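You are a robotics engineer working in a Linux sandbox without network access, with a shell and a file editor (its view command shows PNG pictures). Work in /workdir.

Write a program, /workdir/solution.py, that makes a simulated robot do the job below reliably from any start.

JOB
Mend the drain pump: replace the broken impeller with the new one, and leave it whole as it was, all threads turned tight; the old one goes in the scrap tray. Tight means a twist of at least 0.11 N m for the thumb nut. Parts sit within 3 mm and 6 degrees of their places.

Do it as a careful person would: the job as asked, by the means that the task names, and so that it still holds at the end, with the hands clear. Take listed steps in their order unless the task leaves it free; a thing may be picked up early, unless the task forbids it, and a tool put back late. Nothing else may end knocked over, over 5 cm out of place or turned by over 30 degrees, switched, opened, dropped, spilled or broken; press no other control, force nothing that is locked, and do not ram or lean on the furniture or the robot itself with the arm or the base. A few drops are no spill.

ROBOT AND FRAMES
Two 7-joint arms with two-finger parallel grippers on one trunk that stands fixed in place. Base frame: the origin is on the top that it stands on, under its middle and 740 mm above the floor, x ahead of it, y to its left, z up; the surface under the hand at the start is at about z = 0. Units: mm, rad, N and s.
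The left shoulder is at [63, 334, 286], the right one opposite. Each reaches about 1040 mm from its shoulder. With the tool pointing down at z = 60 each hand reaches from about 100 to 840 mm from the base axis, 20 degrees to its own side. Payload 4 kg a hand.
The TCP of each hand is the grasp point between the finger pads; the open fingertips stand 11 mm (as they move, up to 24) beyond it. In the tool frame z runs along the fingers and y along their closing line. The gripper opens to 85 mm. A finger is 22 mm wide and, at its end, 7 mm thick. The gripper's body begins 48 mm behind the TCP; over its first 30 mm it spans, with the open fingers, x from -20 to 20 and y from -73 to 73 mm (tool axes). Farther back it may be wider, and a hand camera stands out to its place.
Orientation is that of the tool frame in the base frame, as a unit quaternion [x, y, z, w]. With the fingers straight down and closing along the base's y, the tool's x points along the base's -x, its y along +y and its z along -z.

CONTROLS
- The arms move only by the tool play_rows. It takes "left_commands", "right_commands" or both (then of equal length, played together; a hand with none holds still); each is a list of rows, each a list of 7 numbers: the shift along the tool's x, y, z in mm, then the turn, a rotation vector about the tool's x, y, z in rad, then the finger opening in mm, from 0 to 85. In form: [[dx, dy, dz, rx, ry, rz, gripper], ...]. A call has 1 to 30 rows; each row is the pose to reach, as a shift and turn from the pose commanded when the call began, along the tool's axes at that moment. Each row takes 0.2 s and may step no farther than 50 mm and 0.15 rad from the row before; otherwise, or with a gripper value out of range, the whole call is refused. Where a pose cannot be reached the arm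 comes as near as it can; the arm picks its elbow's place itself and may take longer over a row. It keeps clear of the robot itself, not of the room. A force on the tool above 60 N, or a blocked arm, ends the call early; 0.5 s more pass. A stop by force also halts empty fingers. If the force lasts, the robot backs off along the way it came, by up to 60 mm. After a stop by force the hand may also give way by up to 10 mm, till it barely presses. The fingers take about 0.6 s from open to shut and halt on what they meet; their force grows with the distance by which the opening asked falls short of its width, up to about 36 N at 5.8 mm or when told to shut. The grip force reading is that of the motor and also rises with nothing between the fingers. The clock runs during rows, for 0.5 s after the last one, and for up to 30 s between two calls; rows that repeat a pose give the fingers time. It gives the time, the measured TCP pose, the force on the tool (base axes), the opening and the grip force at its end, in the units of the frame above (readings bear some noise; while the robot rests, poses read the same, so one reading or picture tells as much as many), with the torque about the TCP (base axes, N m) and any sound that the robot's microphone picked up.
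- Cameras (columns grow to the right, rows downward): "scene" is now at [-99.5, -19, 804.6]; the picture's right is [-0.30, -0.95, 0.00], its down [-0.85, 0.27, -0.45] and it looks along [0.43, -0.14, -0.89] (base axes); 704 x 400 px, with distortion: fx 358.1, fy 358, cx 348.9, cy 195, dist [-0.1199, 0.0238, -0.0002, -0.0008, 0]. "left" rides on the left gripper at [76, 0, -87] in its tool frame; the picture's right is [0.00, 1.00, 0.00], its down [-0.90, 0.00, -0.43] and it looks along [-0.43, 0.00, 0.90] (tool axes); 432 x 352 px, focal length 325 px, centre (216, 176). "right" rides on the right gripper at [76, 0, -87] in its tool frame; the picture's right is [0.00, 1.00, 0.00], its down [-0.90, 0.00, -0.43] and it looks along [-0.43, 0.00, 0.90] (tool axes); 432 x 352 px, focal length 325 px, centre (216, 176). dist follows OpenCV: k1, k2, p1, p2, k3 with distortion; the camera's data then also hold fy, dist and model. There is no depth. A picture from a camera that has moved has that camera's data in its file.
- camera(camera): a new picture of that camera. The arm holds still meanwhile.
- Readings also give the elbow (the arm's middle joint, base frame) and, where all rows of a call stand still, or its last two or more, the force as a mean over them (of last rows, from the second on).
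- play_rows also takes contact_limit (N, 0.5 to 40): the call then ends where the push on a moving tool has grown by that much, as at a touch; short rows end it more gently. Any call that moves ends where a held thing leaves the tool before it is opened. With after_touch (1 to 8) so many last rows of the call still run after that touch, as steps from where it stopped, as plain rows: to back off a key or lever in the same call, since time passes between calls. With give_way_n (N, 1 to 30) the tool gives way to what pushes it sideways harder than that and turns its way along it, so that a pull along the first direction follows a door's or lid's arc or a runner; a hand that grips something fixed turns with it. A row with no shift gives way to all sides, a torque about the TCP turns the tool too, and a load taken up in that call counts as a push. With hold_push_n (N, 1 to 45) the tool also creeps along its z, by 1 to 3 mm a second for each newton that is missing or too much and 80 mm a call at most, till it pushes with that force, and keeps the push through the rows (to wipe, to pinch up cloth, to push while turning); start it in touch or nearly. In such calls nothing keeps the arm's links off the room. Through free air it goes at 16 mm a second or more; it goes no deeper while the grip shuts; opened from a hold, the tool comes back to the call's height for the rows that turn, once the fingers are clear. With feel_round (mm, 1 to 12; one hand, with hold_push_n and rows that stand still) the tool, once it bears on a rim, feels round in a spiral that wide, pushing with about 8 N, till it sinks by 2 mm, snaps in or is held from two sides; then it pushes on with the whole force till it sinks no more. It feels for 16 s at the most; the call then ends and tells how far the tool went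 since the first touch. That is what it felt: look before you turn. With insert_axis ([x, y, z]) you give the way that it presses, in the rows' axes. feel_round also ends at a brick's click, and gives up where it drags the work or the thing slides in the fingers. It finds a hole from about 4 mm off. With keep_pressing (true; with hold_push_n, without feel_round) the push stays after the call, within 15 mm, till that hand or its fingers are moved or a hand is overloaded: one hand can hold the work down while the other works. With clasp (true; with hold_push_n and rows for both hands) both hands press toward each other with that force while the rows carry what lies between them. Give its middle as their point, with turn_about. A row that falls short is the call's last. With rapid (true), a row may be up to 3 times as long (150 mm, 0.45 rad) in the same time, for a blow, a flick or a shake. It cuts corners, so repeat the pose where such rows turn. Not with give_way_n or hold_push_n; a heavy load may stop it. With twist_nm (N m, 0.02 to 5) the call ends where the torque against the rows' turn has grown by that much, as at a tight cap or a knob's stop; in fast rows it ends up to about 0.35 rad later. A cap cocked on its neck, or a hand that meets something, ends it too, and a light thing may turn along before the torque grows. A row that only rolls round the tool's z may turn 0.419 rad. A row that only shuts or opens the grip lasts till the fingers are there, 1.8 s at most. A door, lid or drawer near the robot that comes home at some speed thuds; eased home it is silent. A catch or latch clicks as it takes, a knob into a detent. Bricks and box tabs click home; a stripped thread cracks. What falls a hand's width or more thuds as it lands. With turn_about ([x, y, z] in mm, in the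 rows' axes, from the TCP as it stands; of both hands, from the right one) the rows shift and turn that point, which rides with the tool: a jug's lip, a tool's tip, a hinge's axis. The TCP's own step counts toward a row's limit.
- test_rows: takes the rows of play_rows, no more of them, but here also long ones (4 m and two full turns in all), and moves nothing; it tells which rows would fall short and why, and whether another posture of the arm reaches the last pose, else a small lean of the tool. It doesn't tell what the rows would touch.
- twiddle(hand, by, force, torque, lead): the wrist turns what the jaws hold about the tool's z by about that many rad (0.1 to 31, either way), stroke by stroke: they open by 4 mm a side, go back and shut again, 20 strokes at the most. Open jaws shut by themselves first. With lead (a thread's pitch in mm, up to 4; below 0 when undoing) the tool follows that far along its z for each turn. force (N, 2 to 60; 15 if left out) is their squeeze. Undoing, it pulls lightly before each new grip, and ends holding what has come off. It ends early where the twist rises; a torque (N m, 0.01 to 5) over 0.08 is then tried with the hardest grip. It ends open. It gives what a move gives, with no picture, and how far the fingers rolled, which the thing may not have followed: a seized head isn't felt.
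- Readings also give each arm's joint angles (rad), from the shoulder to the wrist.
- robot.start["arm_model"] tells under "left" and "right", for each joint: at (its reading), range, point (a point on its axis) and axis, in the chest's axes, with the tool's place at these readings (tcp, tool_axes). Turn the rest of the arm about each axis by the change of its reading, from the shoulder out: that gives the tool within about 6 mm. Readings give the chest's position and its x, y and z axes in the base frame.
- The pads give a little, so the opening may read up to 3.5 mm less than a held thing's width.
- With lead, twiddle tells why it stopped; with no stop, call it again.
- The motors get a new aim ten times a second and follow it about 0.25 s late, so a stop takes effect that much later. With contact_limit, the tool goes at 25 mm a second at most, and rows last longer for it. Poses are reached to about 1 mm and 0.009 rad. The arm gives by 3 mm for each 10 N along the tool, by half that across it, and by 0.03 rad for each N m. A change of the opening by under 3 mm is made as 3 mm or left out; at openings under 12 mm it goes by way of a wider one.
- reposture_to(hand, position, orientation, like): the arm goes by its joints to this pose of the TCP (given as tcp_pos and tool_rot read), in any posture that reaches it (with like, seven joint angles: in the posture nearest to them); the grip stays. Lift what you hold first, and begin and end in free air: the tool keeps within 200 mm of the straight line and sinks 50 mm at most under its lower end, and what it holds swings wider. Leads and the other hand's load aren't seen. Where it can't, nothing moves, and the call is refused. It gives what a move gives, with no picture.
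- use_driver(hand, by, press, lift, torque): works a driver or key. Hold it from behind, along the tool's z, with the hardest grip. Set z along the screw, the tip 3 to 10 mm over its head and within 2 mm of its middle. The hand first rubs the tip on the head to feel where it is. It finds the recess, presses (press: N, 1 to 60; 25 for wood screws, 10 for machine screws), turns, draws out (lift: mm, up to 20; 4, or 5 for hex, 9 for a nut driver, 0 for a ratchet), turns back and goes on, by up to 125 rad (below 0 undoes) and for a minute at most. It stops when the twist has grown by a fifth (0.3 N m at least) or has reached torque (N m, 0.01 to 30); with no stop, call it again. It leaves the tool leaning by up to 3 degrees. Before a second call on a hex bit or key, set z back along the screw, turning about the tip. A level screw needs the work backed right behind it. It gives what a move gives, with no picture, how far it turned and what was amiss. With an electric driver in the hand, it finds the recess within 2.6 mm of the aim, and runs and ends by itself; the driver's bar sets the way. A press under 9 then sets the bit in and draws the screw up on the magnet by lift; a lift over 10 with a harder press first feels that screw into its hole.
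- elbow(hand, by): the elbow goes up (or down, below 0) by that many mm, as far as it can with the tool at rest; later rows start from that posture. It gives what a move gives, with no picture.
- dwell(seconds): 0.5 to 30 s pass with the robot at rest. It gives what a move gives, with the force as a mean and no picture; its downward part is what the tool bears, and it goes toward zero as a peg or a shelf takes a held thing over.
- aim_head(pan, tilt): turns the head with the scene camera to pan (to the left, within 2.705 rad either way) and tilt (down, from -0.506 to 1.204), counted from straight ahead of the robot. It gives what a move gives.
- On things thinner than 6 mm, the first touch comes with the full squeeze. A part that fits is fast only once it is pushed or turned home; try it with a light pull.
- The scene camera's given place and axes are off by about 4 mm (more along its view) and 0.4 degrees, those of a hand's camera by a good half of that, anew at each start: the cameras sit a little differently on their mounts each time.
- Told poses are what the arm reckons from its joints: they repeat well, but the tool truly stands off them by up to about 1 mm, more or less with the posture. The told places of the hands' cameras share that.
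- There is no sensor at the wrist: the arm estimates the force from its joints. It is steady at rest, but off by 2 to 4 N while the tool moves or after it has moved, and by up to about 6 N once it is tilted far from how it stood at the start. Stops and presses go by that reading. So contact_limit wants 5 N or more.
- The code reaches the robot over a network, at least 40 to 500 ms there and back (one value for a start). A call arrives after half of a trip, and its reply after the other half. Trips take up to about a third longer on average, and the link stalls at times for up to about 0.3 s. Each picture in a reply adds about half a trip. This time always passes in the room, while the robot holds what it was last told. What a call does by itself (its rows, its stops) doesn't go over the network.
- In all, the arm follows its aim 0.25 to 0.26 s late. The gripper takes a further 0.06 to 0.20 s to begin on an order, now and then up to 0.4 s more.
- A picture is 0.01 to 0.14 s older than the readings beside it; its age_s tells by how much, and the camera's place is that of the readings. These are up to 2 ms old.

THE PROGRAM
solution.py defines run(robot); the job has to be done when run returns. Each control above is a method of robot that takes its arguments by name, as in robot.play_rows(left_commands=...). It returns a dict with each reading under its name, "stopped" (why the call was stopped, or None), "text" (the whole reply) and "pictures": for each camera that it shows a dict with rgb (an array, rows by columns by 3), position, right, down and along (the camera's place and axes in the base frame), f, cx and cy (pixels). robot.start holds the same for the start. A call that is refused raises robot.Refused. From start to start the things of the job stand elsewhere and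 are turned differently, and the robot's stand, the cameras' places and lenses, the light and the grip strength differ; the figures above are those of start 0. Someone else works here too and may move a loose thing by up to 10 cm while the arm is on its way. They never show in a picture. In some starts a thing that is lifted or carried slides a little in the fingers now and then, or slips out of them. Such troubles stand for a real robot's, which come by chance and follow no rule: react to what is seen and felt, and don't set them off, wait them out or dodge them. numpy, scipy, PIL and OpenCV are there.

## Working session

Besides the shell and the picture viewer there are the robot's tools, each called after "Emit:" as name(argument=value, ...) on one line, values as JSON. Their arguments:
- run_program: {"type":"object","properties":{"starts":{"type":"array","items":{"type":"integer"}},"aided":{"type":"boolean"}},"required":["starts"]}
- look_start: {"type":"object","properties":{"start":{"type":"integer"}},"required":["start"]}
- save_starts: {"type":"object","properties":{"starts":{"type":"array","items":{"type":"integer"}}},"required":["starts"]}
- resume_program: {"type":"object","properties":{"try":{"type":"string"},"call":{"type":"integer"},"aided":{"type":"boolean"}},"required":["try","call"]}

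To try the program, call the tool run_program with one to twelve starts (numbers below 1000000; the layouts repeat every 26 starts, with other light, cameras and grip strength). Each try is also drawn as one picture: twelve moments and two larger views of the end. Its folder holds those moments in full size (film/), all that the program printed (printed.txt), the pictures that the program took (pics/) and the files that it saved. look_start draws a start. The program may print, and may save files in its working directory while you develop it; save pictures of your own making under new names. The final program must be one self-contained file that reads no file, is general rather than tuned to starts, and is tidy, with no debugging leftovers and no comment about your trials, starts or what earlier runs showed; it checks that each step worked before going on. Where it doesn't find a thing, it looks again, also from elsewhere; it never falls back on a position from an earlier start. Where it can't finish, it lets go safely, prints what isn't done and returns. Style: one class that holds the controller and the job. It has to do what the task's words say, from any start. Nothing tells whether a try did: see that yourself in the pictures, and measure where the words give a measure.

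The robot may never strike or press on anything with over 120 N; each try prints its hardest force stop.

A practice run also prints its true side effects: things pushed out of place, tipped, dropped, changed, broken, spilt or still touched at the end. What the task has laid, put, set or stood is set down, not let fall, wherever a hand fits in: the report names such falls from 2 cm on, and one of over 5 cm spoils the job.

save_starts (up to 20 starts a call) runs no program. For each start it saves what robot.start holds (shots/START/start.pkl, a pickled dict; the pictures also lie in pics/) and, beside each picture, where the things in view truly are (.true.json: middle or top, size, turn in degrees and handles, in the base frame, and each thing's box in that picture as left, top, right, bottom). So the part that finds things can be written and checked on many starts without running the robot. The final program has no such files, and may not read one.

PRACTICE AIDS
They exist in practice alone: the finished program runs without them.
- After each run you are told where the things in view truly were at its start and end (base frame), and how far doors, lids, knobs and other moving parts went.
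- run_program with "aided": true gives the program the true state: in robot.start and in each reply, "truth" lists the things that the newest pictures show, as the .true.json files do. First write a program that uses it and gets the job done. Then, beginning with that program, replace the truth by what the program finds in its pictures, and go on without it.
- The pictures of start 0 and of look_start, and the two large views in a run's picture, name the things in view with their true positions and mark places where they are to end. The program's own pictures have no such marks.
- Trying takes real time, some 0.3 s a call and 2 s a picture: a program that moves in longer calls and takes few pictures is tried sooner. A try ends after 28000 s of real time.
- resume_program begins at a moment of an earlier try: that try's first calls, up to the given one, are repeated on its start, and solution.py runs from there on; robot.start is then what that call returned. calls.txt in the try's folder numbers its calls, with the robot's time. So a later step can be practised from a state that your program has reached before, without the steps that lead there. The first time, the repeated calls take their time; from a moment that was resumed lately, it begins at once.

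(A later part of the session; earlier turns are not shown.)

```bash
cd /workdir && cat dev/src/f_handle.py dev/src/g_pump.py dev/src/h_job.py
```

```text
    # ------------------------------------------------------------------ taking and placing

    @staticmethod
    def grasps(shape, leans):
        """Tool poses that hold a part, in its frame. A leaning hand turns about a point just above its fingertips."""
        pivots = np.multiply.outer(np.maximum(shape.tips, 0.7 + 11 * abs(np.sin(leans))) + 6 * np.cos(leans), UP)
        tools = upright(pivots, shape.grips[:, None]) @ pitched(leans) @ DOWN
        return drawn_back(tools, np.interp(shape.width, *FINGERTIP) - 6).reshape(-1, 4, 4)

    def reach_for(self, part, hands):
        """Puts the open fingers round a part; tells whether that worked."""
        on_pump = part.place == 'pump'
        holder = self.pump if on_pump else part
        grasps, costs = self.grasps(part.shape, LEANS[:1] if on_pump else LEANS), 0
        if not on_pump and part.shape.period == TURN:
            there = self.room(self.main, self.pump.pose @ part.seat @ grasps, part.shape.opening, self.pump)
            costs = 20 * (there < 0) - there.clip(0, 20) / 2
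        before = holder.pose
        goal = self.go_over(self.pose_of(part) @ grasps, STAND_OFF, part.shape.opening, holder, costs, hands)
        if goal is None:
            self.find(holder)
            return False
        if not self.observe(holder):
            return False
        goal = holder.pose @ inv(before) @ goal
        change = inv(self.tool()) @ goal
        if norm(change[:2, 3]) > 8 or norm(rotvec(change)) > 0.25:
            return False
        self.move(drawn_back(goal, 28), goal, step=8, contact_limit=8)
        if norm((inv(self.tool()) @ goal)[:3, 3]) > 0.8:
            self.move(goal, contact_limit=8)
        if norm((inv(self.tool()) @ goal)[:3, 3]) > 2.5:
            self.release(part.shape.opening, STAND_OFF)
            return False
        return True

    def take(self, part):
        """Grips the part between the fingers; tells whether it is held."""
        hold = inv(self.tool()) @ self.pose_of(part)
        if not self.squeeze(part):
            self.release(part.shape.opening, STAND_OFF)
            return False
        hold[1, 3] = 0
        self.held, part.place, part.hold, part.pose = part, 'hand', hold, None
        return True

    def put(self, part, place):
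        part.place, part.pose = place, None if place == 'pump' else self.standing(self.pose_of(part))
        self.release(part.shape.width + 8 if place == 'tray' else part.shape.opening, STAND_OFF)

    @staticmethod
    def standing(pose):
        return upright(pose[:3, 3] * (1, 1, 0), np.arctan2(pose[1, 0], pose[0, 0]))

    def pick(self, part):
        """Lifts a part from the table, by the hand that is to use it if that can reach it."""
        taker = part.taker or self.main
        if part.pose is None:
            self.find(part)
        if self.reach_for(part, [taker, OTHER[taker]]) and self.take(part):
            self.move(drawn_back(self.tool(), STAND_OFF))

    def lay(self, part):
        """Sets the held part down on bare table, where the hand that is to use it can take it straight."""
        taker, shape = part.taker or self.main, part.shape
        bare = self.bare.copy()
        for thing in self.things:
            if thing.place == 'table' and thing.pose is not None:
                bare &= norm(GRID - thing.pose[:3, 3], axis=2) > thing.shape.radius
        free = (CELL * cv2.distanceTransform(np.uint8(bare), cv2.DIST_L2, 5) - shape.radius)[::7, ::7]
        spots, free = GRID[::7, ::7][free > 20], free[free > 20]
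        ease = np.minimum(*(self.room(taker, self.hanging(taker, spots + 25 * UP) @ upright(yaw=roll), shape.opening)
                            for roll in (-0.8, 0.8)))
        away = norm(spots - self.tool()[:3, 3] * (1, 1, 0), axis=1)
        costs = 0.03 * away - 0.3 * free.clip(None, 45) - 0.4 * ease.clip(None, 40) + 100 * (ease < 5)
        for share in 0.25, 0.5, 0.75:
            between = spots + share * (self.tool()[:3, 3] * (1, 1, 0) - spots) + 200 * UP
            costs += 8 * (self.room(self.hand, self.hanging(self.hand, between), shape.opening) < 0)
        if taker != self.hand:
            costs += 100 * (self.room(self.hand, self.hanging(self.hand, spots + 25 * UP), shape.opening) < 0)
        best = np.argsort(costs)[:80]
        places = upright(spots[best, None], YAWS).reshape(-1, 4, 4)
        goal = self.go_over(places @ inv(part.hold), STAND_OFF, shape.opening, costs=np.repeat(costs[best], len(YAWS)))
        if goal is None:
            raise RuntimeError(f'there is no free place for the {part.name}')
        view = self.look()
        self.check_hold(view)
        pose = goal @ part.hold
        goal = raised(goal, shape.radius * np.sin(tilt_of(pose)) - pose[2, 3])
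        if self.looks_bare(view, pose, shape.radius + 10) and self.lower(goal, (5, 7)) < 5:
            self.put(part, 'table')
        else:
            self.bare &= norm(GRID - pose[:3, 3], axis=2) > shape.radius
            self.move(drawn_back(goal, STAND_OFF))

    def discard(self, part):
        """Sets the held part down in the scrap tray, or lays it out for the other hand if that is too far."""
        if self.tray.pose is None:
            self.find(self.tray)
            return
        before = self.tray.pose
        tilts = frame(np.multiply.outer(part.shape.radius * abs(np.sin(LEANS)), UP), np.outer(LEANS, part.hold[1, :3]))
        goals = (before @ upright(TRAY.floor * UP, YAWS[:, None]) @ tilts @ inv(part.hold)).reshape(-1, 4, 4)
        goal = self.go_over(goals, 2 * STAND_OFF, part.shape.width + 8)
        if goal is None:
            part.taker = OTHER[self.hand]
            self.lay(part)
        elif self.observe(self.tray) and apart(before, self.tray.pose) < 8:
            goal = self.tray.pose @ inv(before) @ goal
            if self.room(self.hand, goal[None], part.shape.width + 8)[0] > -1 and norm(rotvec(inv(self.tool()) @ goal)) < 0.3:
                self.move(drawn_back(goal, STAND_OFF))
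                if self.lower(goal, (5, 7)) < 8:
                    self.put(part, 'tray')
                else:
                    self.move(drawn_back(goal, STAND_OFF))

    def recover(self):
        """Finds out where a part that left the fingers has come to lie."""
        part, pose = self.held, self.pose_of(self.held)
        print(f'The {part.name} slipped from the fingers.')
        part.place, part.pose = 'table', self.standing(pose)
        self.release(part.shape.opening, STAND_OFF)
        if apart(pose, self.pump.pose @ part.seat) < 15:
            part.place, part.pose = 'pump', None
            if self.inspect(part) is not None:
                return
            part.place, part.pose = 'table', self.standing(pose)
        self.find(part)

    # ------------------------------------------------------------------ work on the pump

    def inspect(self, part):
        """Looks from above at a part in the pump; gives its height over its seat, or None if it is not there."""
        for _ in range(3):
            goals = upright((self.pump.pose @ part.seat)[:3, 3] * (1, 1, 0) + 180 * UP, YAWS) @ DOWN
            near = self.hand == self.main and norm(self.tool()[:3, 3] - goals[0, :3, 3]) < 45
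            if near or self.go_over(goals, 0, part.shape.opening, hands=[self.main]) is not None:
                view = self.observe(self.pump)
                if view:
                    return self.rise_of(view, part)
        raise RuntimeError(f'the {part.name} cannot be checked')

    def roll(self, start, end, opening, sink=0.0):
        """Rows that roll the tool from one angle to another and advance it evenly along its axis."""
        shares = np.linspace(0, 1, int(abs(end - start) / 0.41) + 2)[1:]
        return [[0, 0, share * sink, 0, 0, start + share * (end - start), opening] for share in shares]

    def spin(self, angle):
        """Turns the nut between the open fingers (clockwise above 0) stroke by stroke, following its thread."""
        way = np.sign(angle)
        back, forth = self.free_rolls()[::int(way)]
        if abs(forth - back) < 0.3:
            raise RuntimeError('there is no room to turn a thumb nut')
        stroke = angle / np.ceil(angle / (forth - back))
        for _ in range(round(angle / stroke)):
            end, sink = back + stroke, stroke * PITCH / TURN
            if self.send(self.roll(0, back, NUT.opening - 3) + [[0, 0, 0, 0, 0, back, SHUT]]
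                         + self.roll(back, end, SHUT, sink) + [[0, 0, sink, 0, 0, end, NUT.opening - 3]]):
                return
            back = -stroke
        self.send(self.roll(0, -stroke / 2, NUT.opening - 3))

    def wiggle(self, angle, sink, swings):
        """Twists the held impeller to and fro on its shaft while the hand sinks or rises."""
        for first in range(0, swings, 2):
            turns = angle * np.sin(np.linspace(0, TURN, 13)[1:])
            if self.send([[0, 0, sink * (k + 1) / 6 / swings, 0, 0, turn, SHUT] for k, turn in enumerate(turns)]):
                return

    def remove(self, part):
        """Takes a part off the pump."""
        if not self.reach_for(part, [self.main]):
            return
        if part.shape is NUT:
            self.spin(-TURN * (THREAD_START - part.seat[2, 3] + 1.3) / PITCH)
            self.recognise(self.look(), self.pump)
        seated, before = self.tool(), self.pump.pose
        if not self.take(part):
            return
        if part.shape is NUT:
            part.hold = inv(seated) @ upright((*seated[:2, 3], THREAD_START))
        if part.shape is IMPELLER:
            self.wiggle(0.55, part.seat[2, 3] - SHAFT_TOP - 3, 12)
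        clear = raised(seated, STUD_TOP + 8 - self.pose_of(part)[2, 3] + self.tool()[2, 3] - seated[2, 3])
        for push in (7, 9):
            if not self.move(clear, step=4, contact_limit=push):
                break
        if self.tool()[2, 3] > clear[2, 3] - 3 and self.recognise(self.look(), self.pump) and apart(before, self.pump.pose) < 6:
            self.move(raised(self.tool(), 22))
        else:
            self.lower(seated, (8,))
            self.put(part, 'pump')

    def install(self, part):
        """Sets the held part over its studs or shaft and lowers it home."""
        shape = part.shape
        if self.hand != self.main or tilt_of(part.hold) > 0.06:
            self.lay(part)
            return
        rest = THREAD_START if shape is NUT else part.seat[2, 3]
        yaws = np.arange(0, TURN - 0.01, shape.period) if shape.period else YAWS
        seats = upright((*part.seat[:2, 3], rest), yaws)
        goals = self.pump.pose @ seats @ inv(part.hold)
        costs = 0.05 * apart(goals @ CAMERA, self.pump.pose)
        goal = self.go_over(goals, 138 - rest, shape.opening, self.pump, costs)
        if goal is None:
            self.lay(part)
            return
        seat = seats[abs(goals - goal).sum((1, 2)).argmin()]

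        def over(height):
            return raised(self.pump.pose @ seat @ inv(part.hold), height - rest)

        if not self.observe(self.pump) or apart(over(138), self.tool()) > 10 or tilt_of(part.hold) > 0.06:
            return
        gap = np.inf
        for _ in range(4):
            self.move(over(shape.entry + 8), step=8, contact_limit=8)
            if not self.recognise(view := self.look(), self.pump) or apart(over(rest), self.tool()) > 6:
                break
            self.check_hold(view)
            self.move(over(shape.entry + 5), over(shape.entry + 2), step=3)
            gap = self.lower(over(rest), (6,))
            if gap < shape.entry - rest - 2.5:
                break
        if gap >= shape.entry - rest - 2.5:
            self.move(raised(self.tool(), 138 - self.pose_of(part)[2, 3]))
            return
        for push in (8, 10, 12):
            if gap > 1.2 and shape is not NUT:
                self.move(raised(self.tool(), 2))
                gap = self.lower(raised(self.tool(), rest - self.pose_of(part)[2, 3]), (push,))
        if shape is IMPELLER:
            if gap > 1.2:
                self.wiggle(0.3, gap + 2, 2 * int(gap / 3 + 1))
            self.lower(raised(self.tool(), rest - self.pose_of(part)[2, 3]), (16,))
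        if shape is NUT:
            self.held, part.place = None, 'pump'
            self.send([[0, 0, 0, 0, 0, 0, NUT.opening - 3]])
            self.spin(TURN * (THREAD_START - part.seat[2, 3] - 0.3) / PITCH)
        self.put(part, 'pump')

    def tighten(self, nut):
        """Turns a nut until the torque is reached; gives how far it went."""
        for _ in range(5):
            if self.reach_for(nut, [self.main]):
                break
        else:
            raise RuntimeError(f'the {nut.name} cannot be gripped')
        turned = 0
        while turned < 3 * TURN:
            back, forth = self.free_rolls()
            self.send(self.roll(0, max(back, min(forth - 2, 0)), NUT.opening - 3))
            self.reading = self.robot.twiddle(hand=self.hand, by=min(forth - back, 2), force=20, torque=TIGHT, lead=PITCH)
            self.grip = NUT.opening
            turned += abs(self.reading['fingers rolled'])
            if 'torque' in (self.reading['stopped'] or ''):
                self.release(NUT.opening, STAND_OFF)
                return turned
            if self.reading['stopped']:
                break
        self.release(NUT.opening, STAND_OFF)
        return np.inf

    # ------------------------------------------------------------------ the job

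    def transfer(self, part, destination):
        """Gets a part to the table, the tray or the pump, one checked step at a time."""
        deliver = dict(table=self.lay, tray=self.discard, pump=self.install)[destination]
        for _ in range(24):
            if part.place == destination:
                return
            try:
                dict(pump=self.remove, table=self.pick, hand=deliver)[part.place](part)
            except InterruptedError:
                self.recover()
        raise RuntimeError(f'the {part.name} did not get to the {destination}')

    def refit(self, part):
        """Puts a part into the pump, and again if it is not seen to sit on its seat."""
        for _ in range(4):
            self.transfer(part, 'pump')
            rise = self.inspect(part)
            if rise is None:
                part.place, part.pose = 'table', self.standing(self.pump.pose @ part.seat)
                self.find(part)
            elif rise < 2.5:
                return
            elif part.shape is NUT and rise < 7.5:
                if self.reach_for(part, [self.main]):
                    self.spin(TURN * (rise - 1) / PITCH)
                    self.put(part, 'pump')
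            else:
                self.transfer(part, 'table')
        raise RuntimeError(f'the {part.name} does not go onto its seat')

    def tighten_nuts(self):
        """Tightens the nuts in turn until all three, one after the other, were found tight."""
        tight = 0
        for nut in 4 * self.nuts[::-1]:
            turned = self.tighten(nut)
            tight = tight + 1 if turned < 0.8 else int(turned < np.inf)
            if tight == len(self.nuts):
                return
        raise RuntimeError('the thumb nuts do not get tight')

    def withdraw(self):
        """Sets down what is still held and lifts the hand clear."""
        if self.held:
            try:
                self.transfer(self.held, 'table')
            except RuntimeError:
                if self.held:
                    self.lower(raised(self.tool(), -self.pose_of(self.held)[2, 3]), (6,))
                    self.release(OPEN, STAND_OFF)
        if self.hand:
            self.move(raised(self.tool(), max(0, 220 - self.tool()[2, 3])), contact_limit=15)

    def run(self):
        steps = [('surveying the table', self.get_ready)]
        steps += [(f'taking off the {part.name}', self.transfer, part, 'table')
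                  for part in (*self.nuts, self.cover, self.chamber)]
        steps += [('putting the broken impeller in the scrap tray', self.transfer, self.old, 'tray')]
        steps += [(f'fitting the {part.name}', self.refit, part)
                  for part in (self.new, self.chamber, self.cover, *self.nuts[::-1])]
        steps += [('tightening the thumb nuts', self.tighten_nuts)]
        for done, (_, action, *arguments) in enumerate(steps):
            try:
                action(*arguments)
            except (RuntimeError, self.robot.Refused) as trouble:
                print(f'Stopped: {trouble}. Not done:', '; '.join(step[0] for step in steps[done:]) + '.')
                break
        else:
            print('The pump is mended.')
        self.withdraw()


def run(robot):
    PumpRepair(robot).run()
```

```bash
cd /workdir && cat dev/mock.py dev/tail.py dev/x1.py dev/build.sh dev/lg.sh dev/mk.sh dev/rp.py; python dev/lay.py
```

```text
"""offline stand-in for the robot: kinematics, crude contact, flat rendering"""
from tv import *
import lay, lib, traceback
class Refused(Exception): pass
COL=dict(pump=(70,68,72),tray=(190,50,45),old=(150,100,45),new=(225,222,210),chamber=(140,135,140),cover=(215,205,185),nut=(40,80,160))
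class Mock:
    Refused=Refused
    def __init__(m,s,seed=0,mover=None,slip=None):
        m.rng=np.random.default_rng(seed+s); st=pickle.load(open(f'/workdir/shots/{s}/start.pkl','rb')); T=lay.truth(s)
        m.w=PumpRepair(Record(start=st)); w=m.w; m.st=st
        g=lambda n:tpose(T[n][0])
        w.pump.pose=g('pump chamber'); w.pump.pose[2,3]=0; w.new.pose=g('new impeller'); w.tray.pose=g('scrap tray'); w.tray.pose[2,3]=0; w.new.pose[2,3]=0
        L=g('leaflet') if 'leaflet' in T else upright((-190,204*np.sign(w.pump.pose[1,3]),0),np.pi)
        m.leaf=L@frame((-96,0,0)); m.leaf[2,3]=0
        c,h,r=block(0,305,1,(0,210)); m.true_fix=[(m.leaf@pitched(LEAFLET.slope)@c,h,r)]
        for at in (1540,0),(0,1700):
            c,h,r=block(0,1500,0,(1000,1000),at); m.true_fix.append((w.pump.pose@c,h,r))
        w.fixtures=m.true_fix
        m.T={h:frame(st[h+'_tcp_pos'],Rotation.from_quat(st[h+'_tool_rot']).as_rotvec()) for h in SIDE}
        m.q={h:np.array(st[h+'_joint angles']) for h in SIDE}; m.g={h:85. for h in SIDE}; m.head=st['head pan, tilt']; m.t=0; m.held={h:None for h in SIDE}
        for p in w.things:
            if p.place=='pump': p.pose=w.pump.pose@p.seat; p.place='table'; p.on=True
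            else: p.on=False
            p.thread=6.5 if p.shape is NUT else 0
        m.lens={h:frame(m.rng.normal(0,[1,1,2.5]),m.rng.normal(0,.003,3)) for h in SIDE}
        m.mover=mover; m.slip=slip; m.minroom=99; m.where=None; m.calls=0; m.pics=0; m.notes=[]; m.grasps=0; m.lean=0
        m.start=dict(m.read(),pictures=dict(scene=m.render('scene')))
    def note(m,*a): m.notes.append('%.0f '%m.t+' '.join(map(str,a)))
    def read(m,stopped=None):
        m.calls+=1; r=dict(time=m.t,stopped=stopped,text='',pictures={}); r['head pan, tilt']=list(m.head)
        for h in SIDE:
            r[h+'_tcp_pos']=list(m.T[h][:3,3]); r[h+'_tool_rot']=list(Rotation.from_matrix(m.T[h][:3,:3]).as_quat()); r[h+'_joint angles']=list(m.q[h]); r[h+'_gripper_width']=m.g[h]
        return r
    def render(m,cam):
        w=m.w
        if cam=='scene':
            told=upright((-100,-19,805),m.head[0])@pitched(np.pi/2+m.head[1])@upright(yaw=-np.pi/2); C=told@frame(m.rng.normal(0,2,3),m.rng.normal(0,.004,3)); f,W,H=358,704,400
        else: told=m.T[cam]@CAMERA; C=told@m.lens[cam]; f,W,H=325,432,352
        k=2; im=np.zeros((H*k,W*k,3),np.uint8); im[:]=(150,105,60); ctr=np.array([W/2,H/2])
        def px(P):
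            l=(P-C[:3,3])@C[:3,:3]
            if (l[:,2]<20).any():
                a,b=l[l[:,2]>=20],l[l[:,2]<20]
                if not len(a): return None
                t=(a[:,None,2]-20)/(a[:,None,2]-b[None,:,2]); l=np.r_[a,(a[:,None]+t[...,None]*(b[None]-a[:,None])).reshape(-1,3)]
            return ((f*l[:,:2]/l[:,2:]+ctr)*k-.5).clip(-30000,30000)
        def fill(P,c):
            u=px(P)
            if u is not None: cv2.fillConvexPoly(im,cv2.convexHull(np.round(u*16).astype(np.int32)),tuple(float(x) for x in np.clip(c,0,255)),cv2.LINE_8,4)
        fill(carry(w.pump.pose,np.array([(x,y,0.) for x in(-160,540) for y in(-700,700)])),(160,175,120))
        items=[(5,carry(m.leaf,bar(0,193,420,0,2)),(215,205,185),0),(100,carry(m.leaf@pitched(LEAFLET.slope),bar(0,1,420,0,305)),(235,230,215),0)]
        for p in w.things:
            key='nut' if p.shape is NUT else [n for n in COL if n!='nut' and getattr(w,n) is p][0]; c=np.array(COL[key],float)
            for i,sd in enumerate(p.shape.solids):
                P=carry(p.pose,sd); cc=np.array((200,200,205.)) if key=='pump' and i==0 else np.array((170,160,150.)) if key=='pump' and i>1 else c
                items.append((P[:,2].max(),P,cc*(.8-.07*(i%3)),0))
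                if key!='tray': items.append((P[:,2].max()+.01,P[sd[:,2]>sd[:,2].max()-.01],cc*(1-.1*(i%2)),0))
            for i,rg in enumerate(sorted(p.shape.rings,key=lambda r:-np.ptp(r[:,0]))):
                P=carry(p.pose,rg); small=np.ptp(rg[:,0])<25 and len(rg)>8 and abs(np.ptp(rg[:,0])-13.8)>1
                items.append((P[:,2].max()+.02+.001*i,P,c*(.45 if small else 1.1),0))
        for h in SIDE: items.append((300,drum(47,0,340,SHOULDER[h][:2]),(225,222,220),0))
        items.append((150,drum(50,0,150),(70,72,95),0))
        if cam in SIDE: items+=[(900,carry(m.T[cam],s*(0.9,1,1)+(0,np.sign(s[0,1])*1.5,-1.5)),(35,33,30),0) for s in w.fingers(m.g[cam])]
        for z,P,c,_ in sorted(items,key=lambda i:i[0]): fill(P,c)
        im=cv2.resize(im,(W,H),interpolation=cv2.INTER_AREA); m.pics+=1; m.lastim=im
        return dict(rgb=im,position=told[:3,3],right=told[:3,0],down=told[:3,1],along=told[:3,2],f=f,cx=W/2,cy=H/2)
    def camera(m,camera): m.t+=.5; return dict(pictures={camera:m.render(camera)},text='')
    def aim_head(m,pan,tilt): m.head=[pan,tilt]; m.t+=2; return m.read()
    def check(m,h,T):
        w=m.w; w.held=None; th=w.things; w.things=[]; w.fixtures=m.true_fix; r=w.room(h,T[None],m.g[h])[0]
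        pts=carry(T,w.balls(m.g[h])[:,:3]); sz=w.balls(m.g[h])[:,3]; best=99
        for c,half,rad in m.true_fix:
            b=abs((pts-c[:3,3])@c[:3,:3])-half; best=min(best,(norm(b.clip(0),axis=1)-rad-sz).min())
        w.things=th
        if best<m.minroom: m.minroom=best; m.where=(h,T[:3,3].round(),round(m.t))
    def reach(m,h,T):
        d=norm(drawn_back(T,WRIST)[:3,3]-SHOULDER[h])
        w=m.w; w.held=None; b=w.balls(m.g[h]); pts=carry(T,b[:,:3]); col=min((norm(pts[:,:2]-s[:2],axis=1)-b[:,3]+1000*(pts[:,2]>380)).min() for s in SHOULDER.values())
        return 243<d<734 and col>58
    def reposture_to(m,hand,position,orientation,like):
        m.T[hand]=frame(position,Rotation.from_quat(orientation).as_rotvec()); m.q[hand]=np.array(like); m.t+=2; m.check(hand,m.T[hand]); return m.read()
    def test_rows(m,**kw):
        (k,rows),=kw.items(); h=k.split('_')[0]; assert len(rows)<=30; m.t+=.3
        bad=[i+1 for i,r in enumerate(rows) if not m.reach(h,m.T[h]@frame(r[:3],r[3:6]))]
        return dict(text=f'would fall short: row {bad[0]}' if bad else 'every row is in reach')
    def support(m,p):
        w=m.w; P=p.pose; low=p.shape.radius*np.sin(tilt_of(P))
        if apart(P,w.pump.pose)<75:
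            seats=[n.seat for n in w.nuts] if p.shape is NUT else [p.seat]; S=w.pump.pose@min(seats,key=lambda s:apart(P,w.pump.pose@s))
            e=apart(P,S)+(50*abs((yaw_of(P)-yaw_of(S)+np.pi)%TURN-np.pi) if p.shape.period==TURN else 0)
            if e<1.5 or P[2,3]<p.shape.entry-1: return (102-min(p.thread,6) if p.shape is NUT else S[2,3]),S
            return p.shape.entry,None
        return (4 if apart(P,w.tray.pose)<30 else 0)+low,None
    def play_rows(m,contact_limit=None,**kw):
        (k,rows),=kw.items(); h=k.split('_')[0]; w=m.w
        if not 1<=len(rows)<=30: raise Refused('rows')
        prev=np.zeros(6)
        for r in rows:
            d=np.array(r[:6])-prev; prev=np.array(r[:6])
            if norm(d[:3])>50 or norm(d[3:])>(.419 if norm(d[3:5])<1e-6 else .15) or not 0<=r[6]<=85: raise Refused(f'step {d}')
        T0=m.T[h]; noise=frame(m.rng.normal(0,.3,3)*(norm(rows[-1][:2])>1e-9)); stopped=None; prev=np.zeros(6)
        for r in rows:
            T=noise@T0@frame(r[:3],r[3:6]); roll=r[5]-prev[5]; m.t+=max(.2,abs(roll)/1.15,norm(np.array(r[:3])-prev[:3])/25 if contact_limit else 0); prev=np.array(r[:6])
            if not m.reach(h,T): m.note('out of reach',h,T[:3,3]); continue
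            m.T[h]=T; m.check(h,T); p=m.held[h]
            if p is not None:
                if p.shape is NUT and p.on and abs(roll)>.01 and norm(r[:2])<1e-9:
                    p.thread=float(np.clip(p.thread+roll/TURN,0,6.5)); p.pose[2,3]=102-min(p.thread,6); p.hold=inv(T)@p.pose
                elif p.shape is NUT and p.thread>0 and (T@p.hold)[2,3]>p.pose[2,3]+2: stopped='force'; m.note('pulled threaded nut',p.thread); break
                else:
                    p.pose=T@p.hold; z,S=m.support(p); p.on=S is not None and p.pose[2,3]<p.shape.entry
                    if p.pose[2,3]<z-.01:
                        m.T[h]=raised(T,z-p.pose[2,3]); p.pose=m.T[h]@p.hold; p.on=S is not None
                        if contact_limit: stopped='the force on the tool changed by as much as was asked'; break
                    if m.slip is not None and m.slip==m.grasps and apart(p.pose,w.pump.pose)>130 and p.pose[2,3]>40:
                        m.slip=None; m.note('SLIP',p.name); p.pose=w.standing(p.pose); m.held[h]=None; m.g[h]=0; stopped='the held thing left the tool'; break
            if r[6]>m.g[h]+1 and p is not None:
                m.held[h]=None; z,S=m.support(p)
                if p.pose[2,3]-z>3: m.note('fall',p.name,p.pose[2,3]-z)
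                p.pose=upright((*(p.pose if S is None else S)[:2,3],z-p.shape.radius*np.sin(tilt_of(p.pose))*(S is None)),yaw_of(S if S is not None and p.shape.period==TURN else p.pose))
            if m.held[h] is None:
                if abs(r[6]-m.g[h])>3: m.t+=.6
                was=m.g[h]; m.g[h]=r[6]
                if r[6]<was-1:
                    for p in w.things[2:]:
                        hold=inv(T)@p.pose; gp=hold@frame(p.shape.tips*UP+6*UP); tip=np.interp(p.shape.width,*FINGERTIP)-6
                        if r[6]<p.shape.width<was+1 and abs(gp[0,3])<8 and abs(gp[1,3])<(was-p.shape.width)/2+.5 and abs(gp[2,3]-tip)<9:
                            if not(p.shape is NUT and p.on): hold[1,3]=0; m.grasps+=1; m.lean=max(m.lean,np.degrees(tilt_of(T)))
                            p.hold=hold; m.held[h]=p; m.g[h]=p.shape.width; break
            if m.mover is not None and m.held[h] is None:
                p=w.things[m.mover]
                if not p.on and apart(p.pose,T)<30 and T[2,3]<75 and m.g[h]>p.shape.width+3 and r[2]>0:
                    for _ in range(200):
                        a=m.rng.uniform(0,TURN); N=frame((90*np.cos(a),90*np.sin(a),0))@p.pose; l=(inv(w.pump.pose)@N)[:2,3]; lf=(inv(m.leaf)@N)[:2,3]; R=p.shape.radius
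                        if all(apart(N,o.pose)>R+o.shape.radius+8 for o in w.things if o is not p) and l[0]>-150+R and min(norm(N[:2,3]-s[:2]) for s in [*SHOULDER.values(),np.zeros(3)])>R+75 and not(-R<lf[0]<193+R and abs(lf[1])<210+R):
                            p.pose=N; m.note('MOVED',p.name,N[:2,3]); break
                    m.mover=None
        m.t+=.8
        try: m.q[h]=lib.ik(h,m.T[h][:3,3],m.T[h][:3,:3])
        except Exception: pass
        if not np.isfinite(m.q[h]).all(): m.q[h]=np.nan_to_num(m.q[h])
        return m.read(stopped)
    def twiddle(m,hand,by,force,torque,lead):
        p=min(m.w.nuts,key=lambda n:apart(n.pose,m.T[hand])); d=min(by,(6.5-p.thread)*TURN+.1); p.thread=min(6.5,p.thread+d/TURN); p.pose[2,3]=102-min(6,p.thread); m.T[hand]=m.T[hand]@upright(yaw=d); m.g[hand]=31; m.t+=8
        m.q[hand]=lib.ik(hand,m.T[hand][:3,3],m.T[hand][:3,:3])
        return dict(m.read('the twist at the wrist rose to the torque asked for' if d<by else None),**{'fingers rolled':d})
def one(s,**kw):
    m=Mock(s,**kw); j=PumpRepair(m); t=time.time(); log=[]
    for name in 'use find lay pick remove install discard spin tighten recover calibrate'.split():
        def wrap(f,name=name):
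            def g(*a):
                if name!='use' or a[0]!=j.hand: log.append('%s%s'%(name,''.join(':'+(x.name.split()[-1][:4] if hasattr(x,'name') else str(x)[:5]) for x in a)))
                return f(*a)
            return g
        setattr(j,name,wrap(getattr(j,name)))
    fr=j.free_rolls; arcs=[]
    def g():
        r=fr(); arcs.append(int(np.degrees(r[1]-r[0]))); return r
    j.free_rolls=g
    try: j.run()
    except Exception: traceback.print_exc()
    w=m.w; ok=all(p.on for p in w.things[3:]) and apart(w.old.pose,w.tray.pose)<15 and all(n.thread>6.4 for n in w.nuts)
    print(s,'OK' if ok else 'FAIL','sim %.0f real %.0f calls %d pics %d minroom %.0f lean %.0f'%(m.t,time.time()-t,m.calls,m.pics,m.minroom,m.lean),m.where if m.minroom<25 else '','arcs',arcs[:3],m.notes[:8],'\n   ',' '.join(l for l in log if not l.startswith(('spin','tighten')))[:900],flush=True)
    if not ok: cv2.imwrite(f'/workdir/dev/mock{s}.png',m.lastim[...,::-1])
    return m,j
if __name__=='__main__':
    for a in sys.argv[1:]:
        v=[int(x) if x else None for x in a.split(',')]+[None,None]
        one(v[0],mover=v[1],slip=v[2])


# ---------------------------------------------------------------- development logging
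import time, traceback, pickle
np.set_printoptions(suppress=True, precision=1, linewidth=220, floatmode='fixed')
LOG = open('log.txt', 'w', buffering=1)
def say(*a): print(*a, file=LOG)
def pp(T): return 'None' if T is None else '(%.1f %.1f %.1f y%.1f t%.1f)' % (*T[:3, 3], np.degrees(yaw_of(T)), np.degrees(tilt_of(T)))
def short(x):
    if hasattr(x, 'name'): return x.name
    if isinstance(x, np.ndarray): return pp(x) if x.shape == (4, 4) else str(x.shape)
    if isinstance(x, Record): return 'view'
    if isinstance(x, (float, np.floating)): return '%.2f' % x
    if isinstance(x, (tuple, list)): return '[' + ','.join(map(short, x)) + ']'
    return str(x)
def tpose(o):
    a = np.radians(o['yaw'] + 90); c = np.array((o.get('centre') or o['top'])[:2], float)
    if o['name'] == 'inlet cover': c = c - 14.4 * np.array([np.cos(a), np.sin(a)])
    return upright((*c, o['foot_top_z'][0] if 'foot_top_z' in o else 0), a)
class Spy:
    def __init__(s, r): s.r, s.start, s.Refused, s.n, s.t, s.truth, s.job, s.pics, s.t0 = r, r.start, r.Refused, 0, 0, None, None, 0, time.time()
    def __getattr__(s, name):
        def call(**kw):
            s.n += 1
            try: rep = getattr(s.r, name)(**kw)
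            except Exception as e:
                say('      #%d %s REFUSED %s' % (s.n, name, e)); raise
            s.t = rep.get('time', s.t)
            if name == 'camera':
                s.truth = rep.get('truth'); s.pics += 1; say('      #%d camera %s' % (s.n, kw['camera']))
            elif name == 'test_rows':
                if 'fall short' in rep['text']: say('      #%d test' % s.n, rep['text'][:260].replace('\n', ' '))
            elif name != 'aim_head':
                h = kw.get('hand') or [k for k in kw if k.endswith('_commands')][0].split('_')[0]
                T = frame(rep[h + '_tcp_pos'], Rotation.from_quat(rep[h + '_tool_rot']).as_rotvec())
                extra = [l for l in rep['text'].split('\n') if l and not l.startswith(('left_', 'right_', 'time', 'chest', 'head', 'stopped')) and 'joints allow' not in l]
                rows = kw.get(h + '_commands')
                say('      #%d t%.0f %s %s' % (s.n, s.t, name[:4], h[0]), 'n%d' % len(rows) if rows else '', 'cl%s' % kw['contact_limit'] if 'contact_limit' in kw else '', pp(T),
                    'F', np.array(rep[h + '_force']), 'Mz%.2f' % rep[h + '_moment'][2], 'w%.1f' % rep[h + '_gripper_width'], 'q3,7 %.1f %.1f' % (rep[h + '_joint angles'][2], rep[h + '_joint angles'][6]), 'E%d,%d,%d' % tuple(rep[h + '_elbow']) if h + '_elbow' in rep else '',
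                    ('STOP ' + rep['stopped'][:90]) if rep['stopped'] else '', ' | '.join(extra)[:200])
            return rep
        return call
def run(robot):
    spy = Spy(robot); job = PumpRepair(spy); depth = [0]
    def true_of(part, P):
        key = part.name.rstrip(' 123')
        if part is job.pump: c = [tpose(o) for o in spy.truth or [] if 'pump' in o['name'] and 'chamber' not in o['name'] and ('centre' in o or 'top' in o)]
        else: c = [tpose(o) for o in spy.truth or [] if o['name'] == key and ('centre' in o or 'top' in o)]
        return 'true ' + pp(min(c, key=lambda T: apart(T, P))) if c and P is not None else ''
    def wrap(name, quiet=False):
        f = getattr(job, name)
        def g(*a, **k):
            if not quiet: say(' ' * depth[0] + '> %s %s  t%.0f real %.0f' % (name, ' '.join(map(short, a)), spy.t, time.time() - spy.t0))
            depth[0] += 1
            try: r = f(*a, **k)
            finally: depth[0] -= 1
            if name == 'recognise': say('     rec', a[1].name, r, pp(a[1].pose), true_of(a[1], a[1].pose), ' '.join(scores))
            elif name == 'check_hold': say('     hold', job.held.name, pp(job.held.hold), 'at', pp(job.pose_of(job.held)), true_of(job.held, job.pose_of(job.held)), ' '.join(scores))
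            elif name == 'match': scores.append('%.2f' % r[1])
            elif name == 'calibrate': say('     lens', job.lens[job.main][:3, 3], 1000 * rotvec(job.lens[job.main]), pp(job.pump.pose), 'tray', pp(job.tray.pose), 'new', pp(job.new.pose), 'leaf', pp(job.fixtures[-1][0]), len(job.fixtures))
            elif name == 'travel':
                if not r: say('     travel failed', pp(a[0]))
            elif r is not None: say('     %s =' % name, short(r), ' '.join(scores) if name == 'rise_of' else '')
            if name in ('recognise', 'check_hold', 'rise_of'): scores.clear()
            return r
        setattr(job, name, g)
    scores = []
    for n in 'get_ready calibrate find lay pick remove install discard spin wiggle tighten recover inspect put withdraw stow'.split(): wrap(n)
    for n in 'recognise check_hold match rise_of go_over travel free_rolls lower looks_bare reach_for take'.split(): wrap(n, True)
    try: globals().get('experiment', PumpRepair.run)(job)
    except Exception: say(traceback.format_exc()); print('EXCEPTION', traceback.format_exc()[-400:])
    say('END t%.0f calls %d pics %d real %.0f' % (spy.t, spy.n, spy.pics, time.time() - spy.t0))

def experiment(j):
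    j.get_ready()
    P=j.pump.pose; kind='A' if abs(abs(P[1,3])-200)<10 else 'B' if abs(P[1,3])>230 else 'other'
    def rolls(total,step,g):
        n=int(np.ceil(abs(total)/step))
        for part in np.array_split(np.arange(n),(n+29)//30):
            j.send([[0,0,0,0,0,total*(k+1)/n,g] for k in range(len(part))])
    if kind=='other':
        j.reach_for(j.cover,[j.main])
        a,b=j.free_rolls()
        y0=yaw_of(inv(j.tool())@j.pose_of(j.cover))
        first=np.radians(15)*np.ceil((y0+a)/np.radians(15))
        T=j.tool()
        for d in (0,5,10,15,30,45,60,75,80,85,90,105,120):
            goal=T@upright(yaw=-np.radians(d)+y0-np.radians(90)*np.round(y0/np.radians(90))+np.radians(90))
            j.grip=46; j.move(goal); j.send([[0,0,0,0,0,0,0]]); 
            say('YAW %.1f width %.1f force %.1f'%(np.degrees(yaw_of(inv(j.tool())@j.pose_of(j.cover))),j.width(),j.reading[j.hand+'_gripper_force'])); j.send([[0,0,0,0,0,0,46]])
    if kind=='B':
        j.go_over(j.hanging(j.hand,(P@j.nuts[0].seat)[None,:3,3]+84*UP),0,31)
        for step in 0.1,0.14,0.2,0.28:
            say('STEP',step)
            for total in -2,4,-4,4,-2: rolls(total,step,31)
        say('ELBOW'); 
        rolls(-1.5,0.4,31); j.send([[0,0,0,0,0,0,31]]*10); j.send([[0,0,0,0,0,0,31]]*10); j.send([[0,0,k%2,0,0,0,31] for k in range(10)]); rolls(1.5,0.14,31)
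    if kind=='A':
        away=P[:3,3]*(1,1,0)-SHOULDER[OTHER[j.main]]*(1,1,0); away/=norm(away)
        if P[1,3]>0:
            for lift,by in (0,20),(1.5,-20),(3,20),(5,-20):
                j.reach_for(j.cover,[j.main]); j.squeeze(j.cover); T=j.tool(); G=frame(by*away)@T
                say('DRAG',lift,by,'to',pp(frame(by*away)@j.pump.pose))
                j.move(raised(T,lift),step=2); j.move(raised(G,lift),step=2); j.move(G,step=2); j.release(46,55); j.recognise(j.look(),j.pump)
        else:
            j.reach_for(j.nuts[2],[j.main]); a,b=j.free_rolls(); rolls(b,0.14,28); s=a-b
            for k in range(30):
                step=0.14 if k<15 else 0.41; n=int(np.ceil(abs(s)/step)); sh=np.arange(1,n+1)/n; sink=s/TURN
                j.send([[0,0,0,0,0,0,0]]+[[0,0,sink*x,0,0,s*x,0] for x in sh]+[[0,0,sink,0,0,s,0]]*(k<15)+[[0,0,sink,0,0,s,28]]+[[0,0,sink,0,0,s*(1-x),28] for x in sh]+[[0,0,sink,0,0,0,28]]*(k<15))
                if k%3==2: j.recognise(j.look(),j.pump)
#!/bin/bash
cd /workdir; cat dev/src/[a-h]_*.py > solution.py; [ "$1" = dev ] && cat dev/tail.py >> solution.py; python -m py_compile solution.py && wc -l solution.py
#!/bin/bash
# usage: lg.sh run_start [from_call to_call] ; env Q=1 hides calls
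sed -E 's/q3,7 //; s/ +/ /g; s/the force on the tool changed by as much as was asked/FORCE/; s/stopped in row ([0-9]+) \((left|right) hand\): /r\1 /; s/; the.*//; s/ -?0.0 (y[-0-9.]+) t0.0\)/ \1)/g; s/ t0\.[0-9]\)/)/g; s/ real [0-9]+//; s/ play [lr] / /; s/\[ /[/; s/ Mz[-0-9.]+//; s/ -?[0-9]\.[0-9] -?[0-9]\.[0-9] *$//; s/thumb //g; s/ True / /' runs/$1/log.txt | awk -v a=${2:-0} -v b=${3:-9999} '{ if (match($0,/^ #[0-9]+/)) n=substr($0,3,RLENGTH-2)+0; if (n>=a && n<=b) print }' | grep -v -E "camera (left|right|scene)|go_over = \(|reach_for = *$|take = *$|looks_bare = *$" | if [ -n "$Q" ]; then grep -v -E "^ #[0-9]+ t[0-9]+ (n|repo)[^S]*$"; else cat; fi | cut -c1-${W:-190}
#!/bin/bash
export OMP_NUM_THREADS=1 OPENBLAS_NUM_THREADS=1; cd /workdir/dev
echo "$@" | tr ' ' '\n' | timeout 570 xargs -P2 -n2 python mock.py 2>&1 | grep -v "is mended" | sed -E 's/calibrate remove:1 lay:1 remove:2 lay:2 remove:3 lay:3 remove:cove lay:cove remove:cham lay:cham remove:impe/../; s/pick:cham install:cham pick:cove install:cove pick:3 install:3 pick:2 install:2 pick:1 install:1/../; s/Not done.*//; s/:impe//g' | cut -c1-400
def rep(f,a,b,n=1):
    f='/workdir/dev/src/'+f; s=open(f).read(); assert s.count(a)>=1,(f,a); assert n==0 or s.count(a)==n,(s.count(a),a); open(f,'w').write(s.replace(a,b))
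 0 pump ( 160,-200) W539 H164 a    0 | imp ( 271, -99) W478 H313 | tray ( 183,  92) W268 H440  -98 | leaf [ 461. -259.] -94.0
 1 pump ( 184, 241) W584 H153 a  -45 | imp (  52, 138) W468 H192 | tray ( 303, 440) W807 H267 -161 | leaf [376. 100.] -144.0
 2 pump ( 184,-241) W584 H153 a   45 | imp ( 336,-411) W791 H288 | tray (  68,-115) W445 H215  -79 | leaf [398. -12.] -44.0
 3 pump ( 160,-100) W441 H251 a    0 | imp (   6,-242) W575 H103 | tray (   5, 134) W204 H467  -67 | leaf [ 415. -221.] -102.0
 4 pump ( 184, 241) W584 H153 a  -45 | imp (  81,  70) W401 H261 | tray ( 342, 353) W739 H283 -139 | leaf [327.  82.] -137.0
 5 pump ( 184,-241) W584 H153 a   45 | imp ( 343,-366) W751 H285 | tray (   6,-154) W487 H184  -11 | leaf [380. -75.] -31.0
 6 pump ( 184,-241) W584 H153 a   45 | imp ( 237,-364) W716 H180 | tray (  58,-126) W456 H204  138 | leaf [433. -79.] -47.0
 7 pump ( 160,   0) W345 H345 a    0 | imp (  22, 151) W482 H183 | tray ( 124, 174) W508 H169  -84 | leaf [502.  67.] -90.0
 8 pump ( 160, 200) W539 H164 a    0 | imp ( 144,  55) W394 H288 | tray ( 206, 479) W822 H209 -112 | leaf [464. 173.] -73.0
 9 pump ( 160,-200) W539 H164 a    0 | imp ( 163,-325) W663 H103 | tray ( 181,  13) W339 H364  -63 | leaf [ 363. -311.] -89.0
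10 pump ( 184, 241) W584 H153 a  -45 | imp (  -4, 156) W490 H185 | tray ( 199, 509) W850 H227 -136 | leaf [439.  32.] -143.0
11 pump ( 113, 170) W503 H169 a  -45 | imp (  -1, 209) W542 H136 | tray ( 298, 389) W757 H245 -107 | leaf [369.  75.] -147.0
12 pump ( 160,-200) W539 H164 a    0 | imp (  -1,-495) W827 H176 | tray ( 133,  17) W321 H355 -126 | leaf [ 352. -227.] -85.0
13 pump (  90,-150) W481 H182 a  180 | imp ( 104, 168) W168 H500 | tray ( 239,-333) W687 H179  122 | leaf [nan nan] nan
14 pump ( 184, 241) W584 H153 a  -45 | imp (  90,  85) W416 H247 | tray ( 270, 520) W876 H283 -166 | leaf [443.  89.] -143.0
15 pump ( 160,-100) W441 H251 a    0 | imp ( 195,-296) W640 H139 | tray (  20, 153) W181 H485 -126 | leaf [ 350. -215.] -86.0
16 pump ( 160,-100) W441 H251 a    0 | imp (  42,-148) W478 H183 | tray ( 105, 185) W152 H517  -69 | leaf [ 381. -217.] -80.0
17 pump ( 184, 241) W584 H153 a  -45 | imp (  92, 148) W479 H185 | tray ( 175, 451) W789 H167 -116 | leaf [428. 171.] -146.0
18 pump ( 184, 241) W584 H153 a  -45 | imp (  33, 238) W569 H 96 | tray ( 240, 509) W858 H254 -100 | leaf [456. 148.] -123.0
19 pump ( 184,-241) W584 H153 a   45 | imp ( 337,-527) W901 H340 | tray (  59,-122) W452 H208  -65 | leaf [300.  56.] -33.0
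20 pump (  90, 150) W481 H182 a  180 | imp ( 243, 328) W683 H183 | tray ( 172,-115) W242 H459  120 | leaf [nan nan] nan
21 pump ( 184, 241) W584 H153 a  -45 | imp ( 210,  92) W448 H281 | tray ( 341, 450) W829 H306 -151 | leaf [430.  72.] -137.0
22 pump ( 184, 241) W584 H153 a  -45 | imp (  48, 145) W475 H185 | tray ( 313, 385) W758 H259 -135 | leaf [459. 123.] -136.0
23 pump ( 184,-241) W584 H153 a   45 | imp ( 333,-306) W692 H274 | tray (  37,-143) W474 H188   -9 | leaf [275.  37.] -33.0
24 pump ( 184, 241) W584 H153 a  -45 | imp (  97, 150) W481 H184 | tray ( 348, 440) W822 H308 -134 | leaf [412.  79.] -130.0
25 pump ( 184, 241) W584 H153 a  -45 | imp (  -1, 109) W443 H229 | tray ( 273, 374) W736 H217 -113 | leaf [322.  70.] -144.0
```

```bash
cd /workdir && ls; ls tries 2>/dev/null | tail -30; nproc; free -g; cat dev/rv.py dev/pic.py dev/drift.sh
```

```text
__pycache__
dev
pics
runs
shots
solution.py
start0
2
               total        used        free      shared  buff/cache   available
Mem:               3           0           3           0           0           3
Swap:              0           0           0
"""replay pictures of a run offline"""
from tv import *
from pic import pics
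def load(run,call,width,lens=None,hand=None):
    P=pics(run); f=P[min(k for k in P if k>=call)]; d=json.load(open(f[:-4]+'.json')); d['rgb']=cv2.imread(f)[...,::-1]
    cam=f[:-4].split('_')[-1]
    st=pickle.load(open('/workdir/shots/0/start.pkl','rb')); j=PumpRepair(Record(start=dict(st))); j.hand=j.main=cam
    txt=open(f'/workdir/runs/{run}/log.txt').read(); m=re.search(r'lens \[(.*?)\] \[(.*?)\]',txt)
    if m and cam!='scene': j.lens[cam]=frame(np.array(m.group(1).split(),float),np.array(m.group(2).split(),float)/1000)
    j.reading[cam+'_gripper_width']=width
    v=j.develop(d,cam)
    if cam!='scene': j.reading[cam+'_tcp_pos']=v.tool[:3,3]; j.reading[cam+'_tool_rot']=Rotation.from_matrix(v.tool[:3,:3]).as_quat()
    return j,v
def pp(T): return '(%.1f %.1f %.1f y%.1f t%.1f)'%(*T[:3,3],np.degrees(yaw_of(T)),np.degrees(tilt_of(T)))
import sys,glob,re
def pics(run):
    calls=[int(l.split()[0]) for l in open(f'/workdir/runs/{run}/calls.txt') if l.strip().endswith('camera')]
    files=[f for f in sorted(glob.glob(f'/workdir/runs/{run}/pics/*.png')) if '/000_' not in f]
    return dict(zip(calls,files))
if __name__=='__main__':
    from mont import mont
    fs=[]
    for a in sys.argv[3:]:
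        if '_' in a: P=pics(a); continue
        c=min((k for k in P if k>=int(a))); fs.append(P[c])
    mont(fs,'/workdir/dev/a.png',int(sys.argv[1]),float(sys.argv[2])); print(fs)
#!/bin/bash
# prints phases where the pump estimate changed by >1.5 mm
for r in "$@"; do echo "== $r"; awk '/^ *> /{ph=ph " " $2 ($2=="remove"||$2=="install"||$2=="tighten"? ":" $3 $4 $5:"")} /free_rolls/{ph=ph $3} /rec pump True/ && /true/{ split($0,a,"true \\("); split(a[2],b," "); x=b[1];y=b[2];w=b[4]; if (n++ && ((x-px)^2+(y-py)^2>2.5)) print "  " px,py,pw,"->",x,y,w, ph; px=x;py=y;pw=w; ph=""}' runs/$r/log.txt; done
```

View /workdir/start0/pics/000_scene.png

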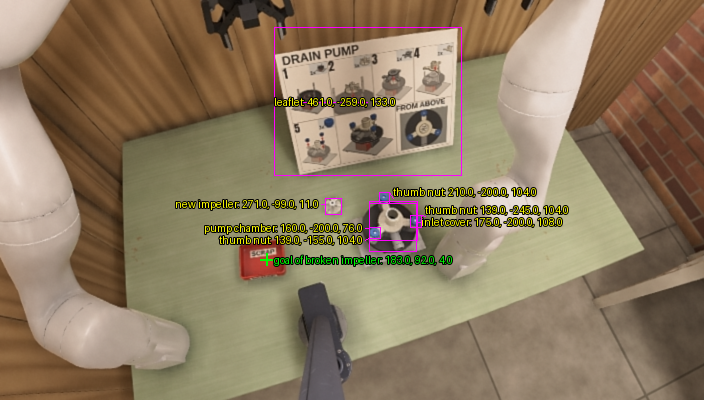

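```bash
cd /workdir && ls runs | tail -40; ls runs/018_start7 runs/018_start7/film | head -40; Q=1 dev/lg.sh 018_start7 0 150 | head -150
```

```text
007_start7
007_start8
008_start0
008_start8
009_start111
009_start137
009_start33
009_start59
009_start7
009_start85
010_start33
010_start59
010_start7
010_start85
011_start7
012_start7
013_start7
014_start7
015_start7
016_start7
017_start7
018_start0
018_start1
018_start11
018_start13
018_start15
018_start19
018_start2
018_start21
018_start5
018_start7
018_start8
018_start9
019_start0
019_start1
019_start13
019_start5
019_start7
019_start8
019_start9
runs/018_start7:
calls.txt
film
film.png
log.txt
pics
printed.txt
solution.py

runs/018_start7/film:
00_0s.png
01_37s.png
02_64s.png
03_105s.png
04_159s.png
05_234s.png
06_340s.png
07_480s.png
08_662s.png
09_776s.png
10_912s.png
11_1073s.png
> get_ready t0
 rec pump (162.2 -3.5 y-0.3) 0.11 0.59 0.18
 > stow right t0
 > stow left t16
 > calibrate t51
 rec pump (160.9 -4.5 y-0.2) true (160.0 0.0 y-0.0) 0.75
 rec pump (156.3 2.2 y-0.2) true (160.0 0.0 y-0.0) 0.75
 rec pump (164.3 3.3 y-0.2) true (160.0 0.0 y-0.0) 0.73
 rec pump (161.1 -4.2 y-0.1) true (160.0 0.0 y-0.0) 0.75
 lens [0.1 3.4 -2.0] [-3.9 -3.3 -1.5] (160.6 0.4 y-0.1) tray (129.0 176.0 y-0.0) new (27.0 146.0 y-0.0) leaf (493.0 57.6 5.0 y-0.3) 9
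> remove nut 1 t73
 rec pump (160.4 0.7 y-0.1) true (160.0 0.0 y-0.0) 0.72
 > spin -45.87 t80
 free_rolls = [-2.21,2.40] 
 rec pump (162.5 0.3 y0.2) true (162.0 0.0 y-0.0) 0.62
 rec pump (162.5 0.1 y0.1) true (162.0 0.0 y-0.0) 0.69
> lay nut 1 t175
 hold nut 1 (0.4 0.0 29.7 y113.4) at (303.5 70.7 54.4 y15.2) true (303.0 70.0 55.0 y91.0) 0.53 0.56 0.55 0.53
 lower = -0.56 
 > put nut 1 table t182
> remove nut 2 t184
 rec pump (162.1 0.2 y0.2) true (162.0 0.0 y-0.0) 0.76
 > spin -45.87 t190
 free_rolls = [-2.33,2.28] 
 rec pump (161.8 0.2 y0.4) true (162.0 0.0 y1.0) 0.73
 rec pump (161.9 0.2 y0.4) true (162.0 0.0 y1.0) 0.74
> lay nut 2 t285
 hold nut 2 (-1.4 -0.1 29.4 y105.6) at (281.4 156.1 53.8 y30.1) true (281.0 155.0 54.0 y124.0) 0.53 0.55 0.55 0.53
 #87 t293 n15 cl5 (282.2 154.7 29.7 y135.6) F [1.7 -2.4 2.5] w20.8 -0.0 0.1 STOP r15 FORCE
 lower = 0.17 
 > put nut 2 table t293
> remove nut 3 t295
 rec pump (162.0 0.2 y0.4) true (162.0 0.0 y1.0) 0.69
 > spin -45.87 t304
 free_rolls = [-2.26,2.36] 
 rec pump (162.7 -0.4 y0.6) true (162.0 0.0 y1.0) 0.62
 rec pump (162.5 -0.4 y0.6) true (162.0 0.0 y1.0) 0.70
> lay nut 3 t402
 hold nut 3 (0.3 0.0 30.2 y101.9) at (157.2 -160.1 54.0 y0.4) true (157.0 -160.0 54.0 y89.0) 0.54 0.55 0.55 0.53
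 #115 t409 n15 cl5 (155.8 -160.0 30.9 y101.8) F [1.5 -1.2 1.3] w20.8 -0.4 -0.3 STOP r15 FORCE
 lower = 0.68 
 > put nut 3 table t409
> remove inlet cover t411
 rec pump (162.5 -0.1 y0.7) true (162.0 0.0 y1.0) 0.73
 rec pump (162.5 0.0 y0.6) true (162.0 0.0 y1.0) 0.67
> lay inlet cover t422
 hold inlet cover (-0.2 0.1 40.1 y105.2) at (281.7 -160.4 53.8 y15.1) true (281.1 -160.7 53.0 y15.0) 0.66 0.67 0.67 0.44
 #128 t430 n15 cl5 (282.3 -160.5 40.6 y120.3) F [-0.5 -0.2 1.6] w28.8 -0.3 -0.3 STOP r15 FORCE
 lower = -0.10 
 > put inlet cover table t430
> remove pump chamber t432
 rec pump (162.6 0.0 y0.6) true (162.0 0.0 y1.0) 0.72
 rec pump (162.7 0.3 y0.6) true (162.0 0.0 y1.0) 0.73
> lay pump chamber t445
 hold pump chamber (1.2 0.0 39.5 y134.9) at (30.0 -162.2 55.3 y-29.8) true (29.0 -162.0 55.0 y-30.0) 0.62 0.62 0.62 0.62
 #141 t453 n15 cl5 (29.6 -160.7 39.7 y105.2) F [-0.9 -1.4 1.5] w52.0 -0.4 -0.6 STOP r15 FORCE
 lower = -0.30 
 > put pump chamber table t453
> remove broken impeller t456
 rec pump (162.5 -0.1 y0.6) true (162.0 0.0 y1.0) 0.69
 > wiggle 0.55 -18.00 12 t464
```

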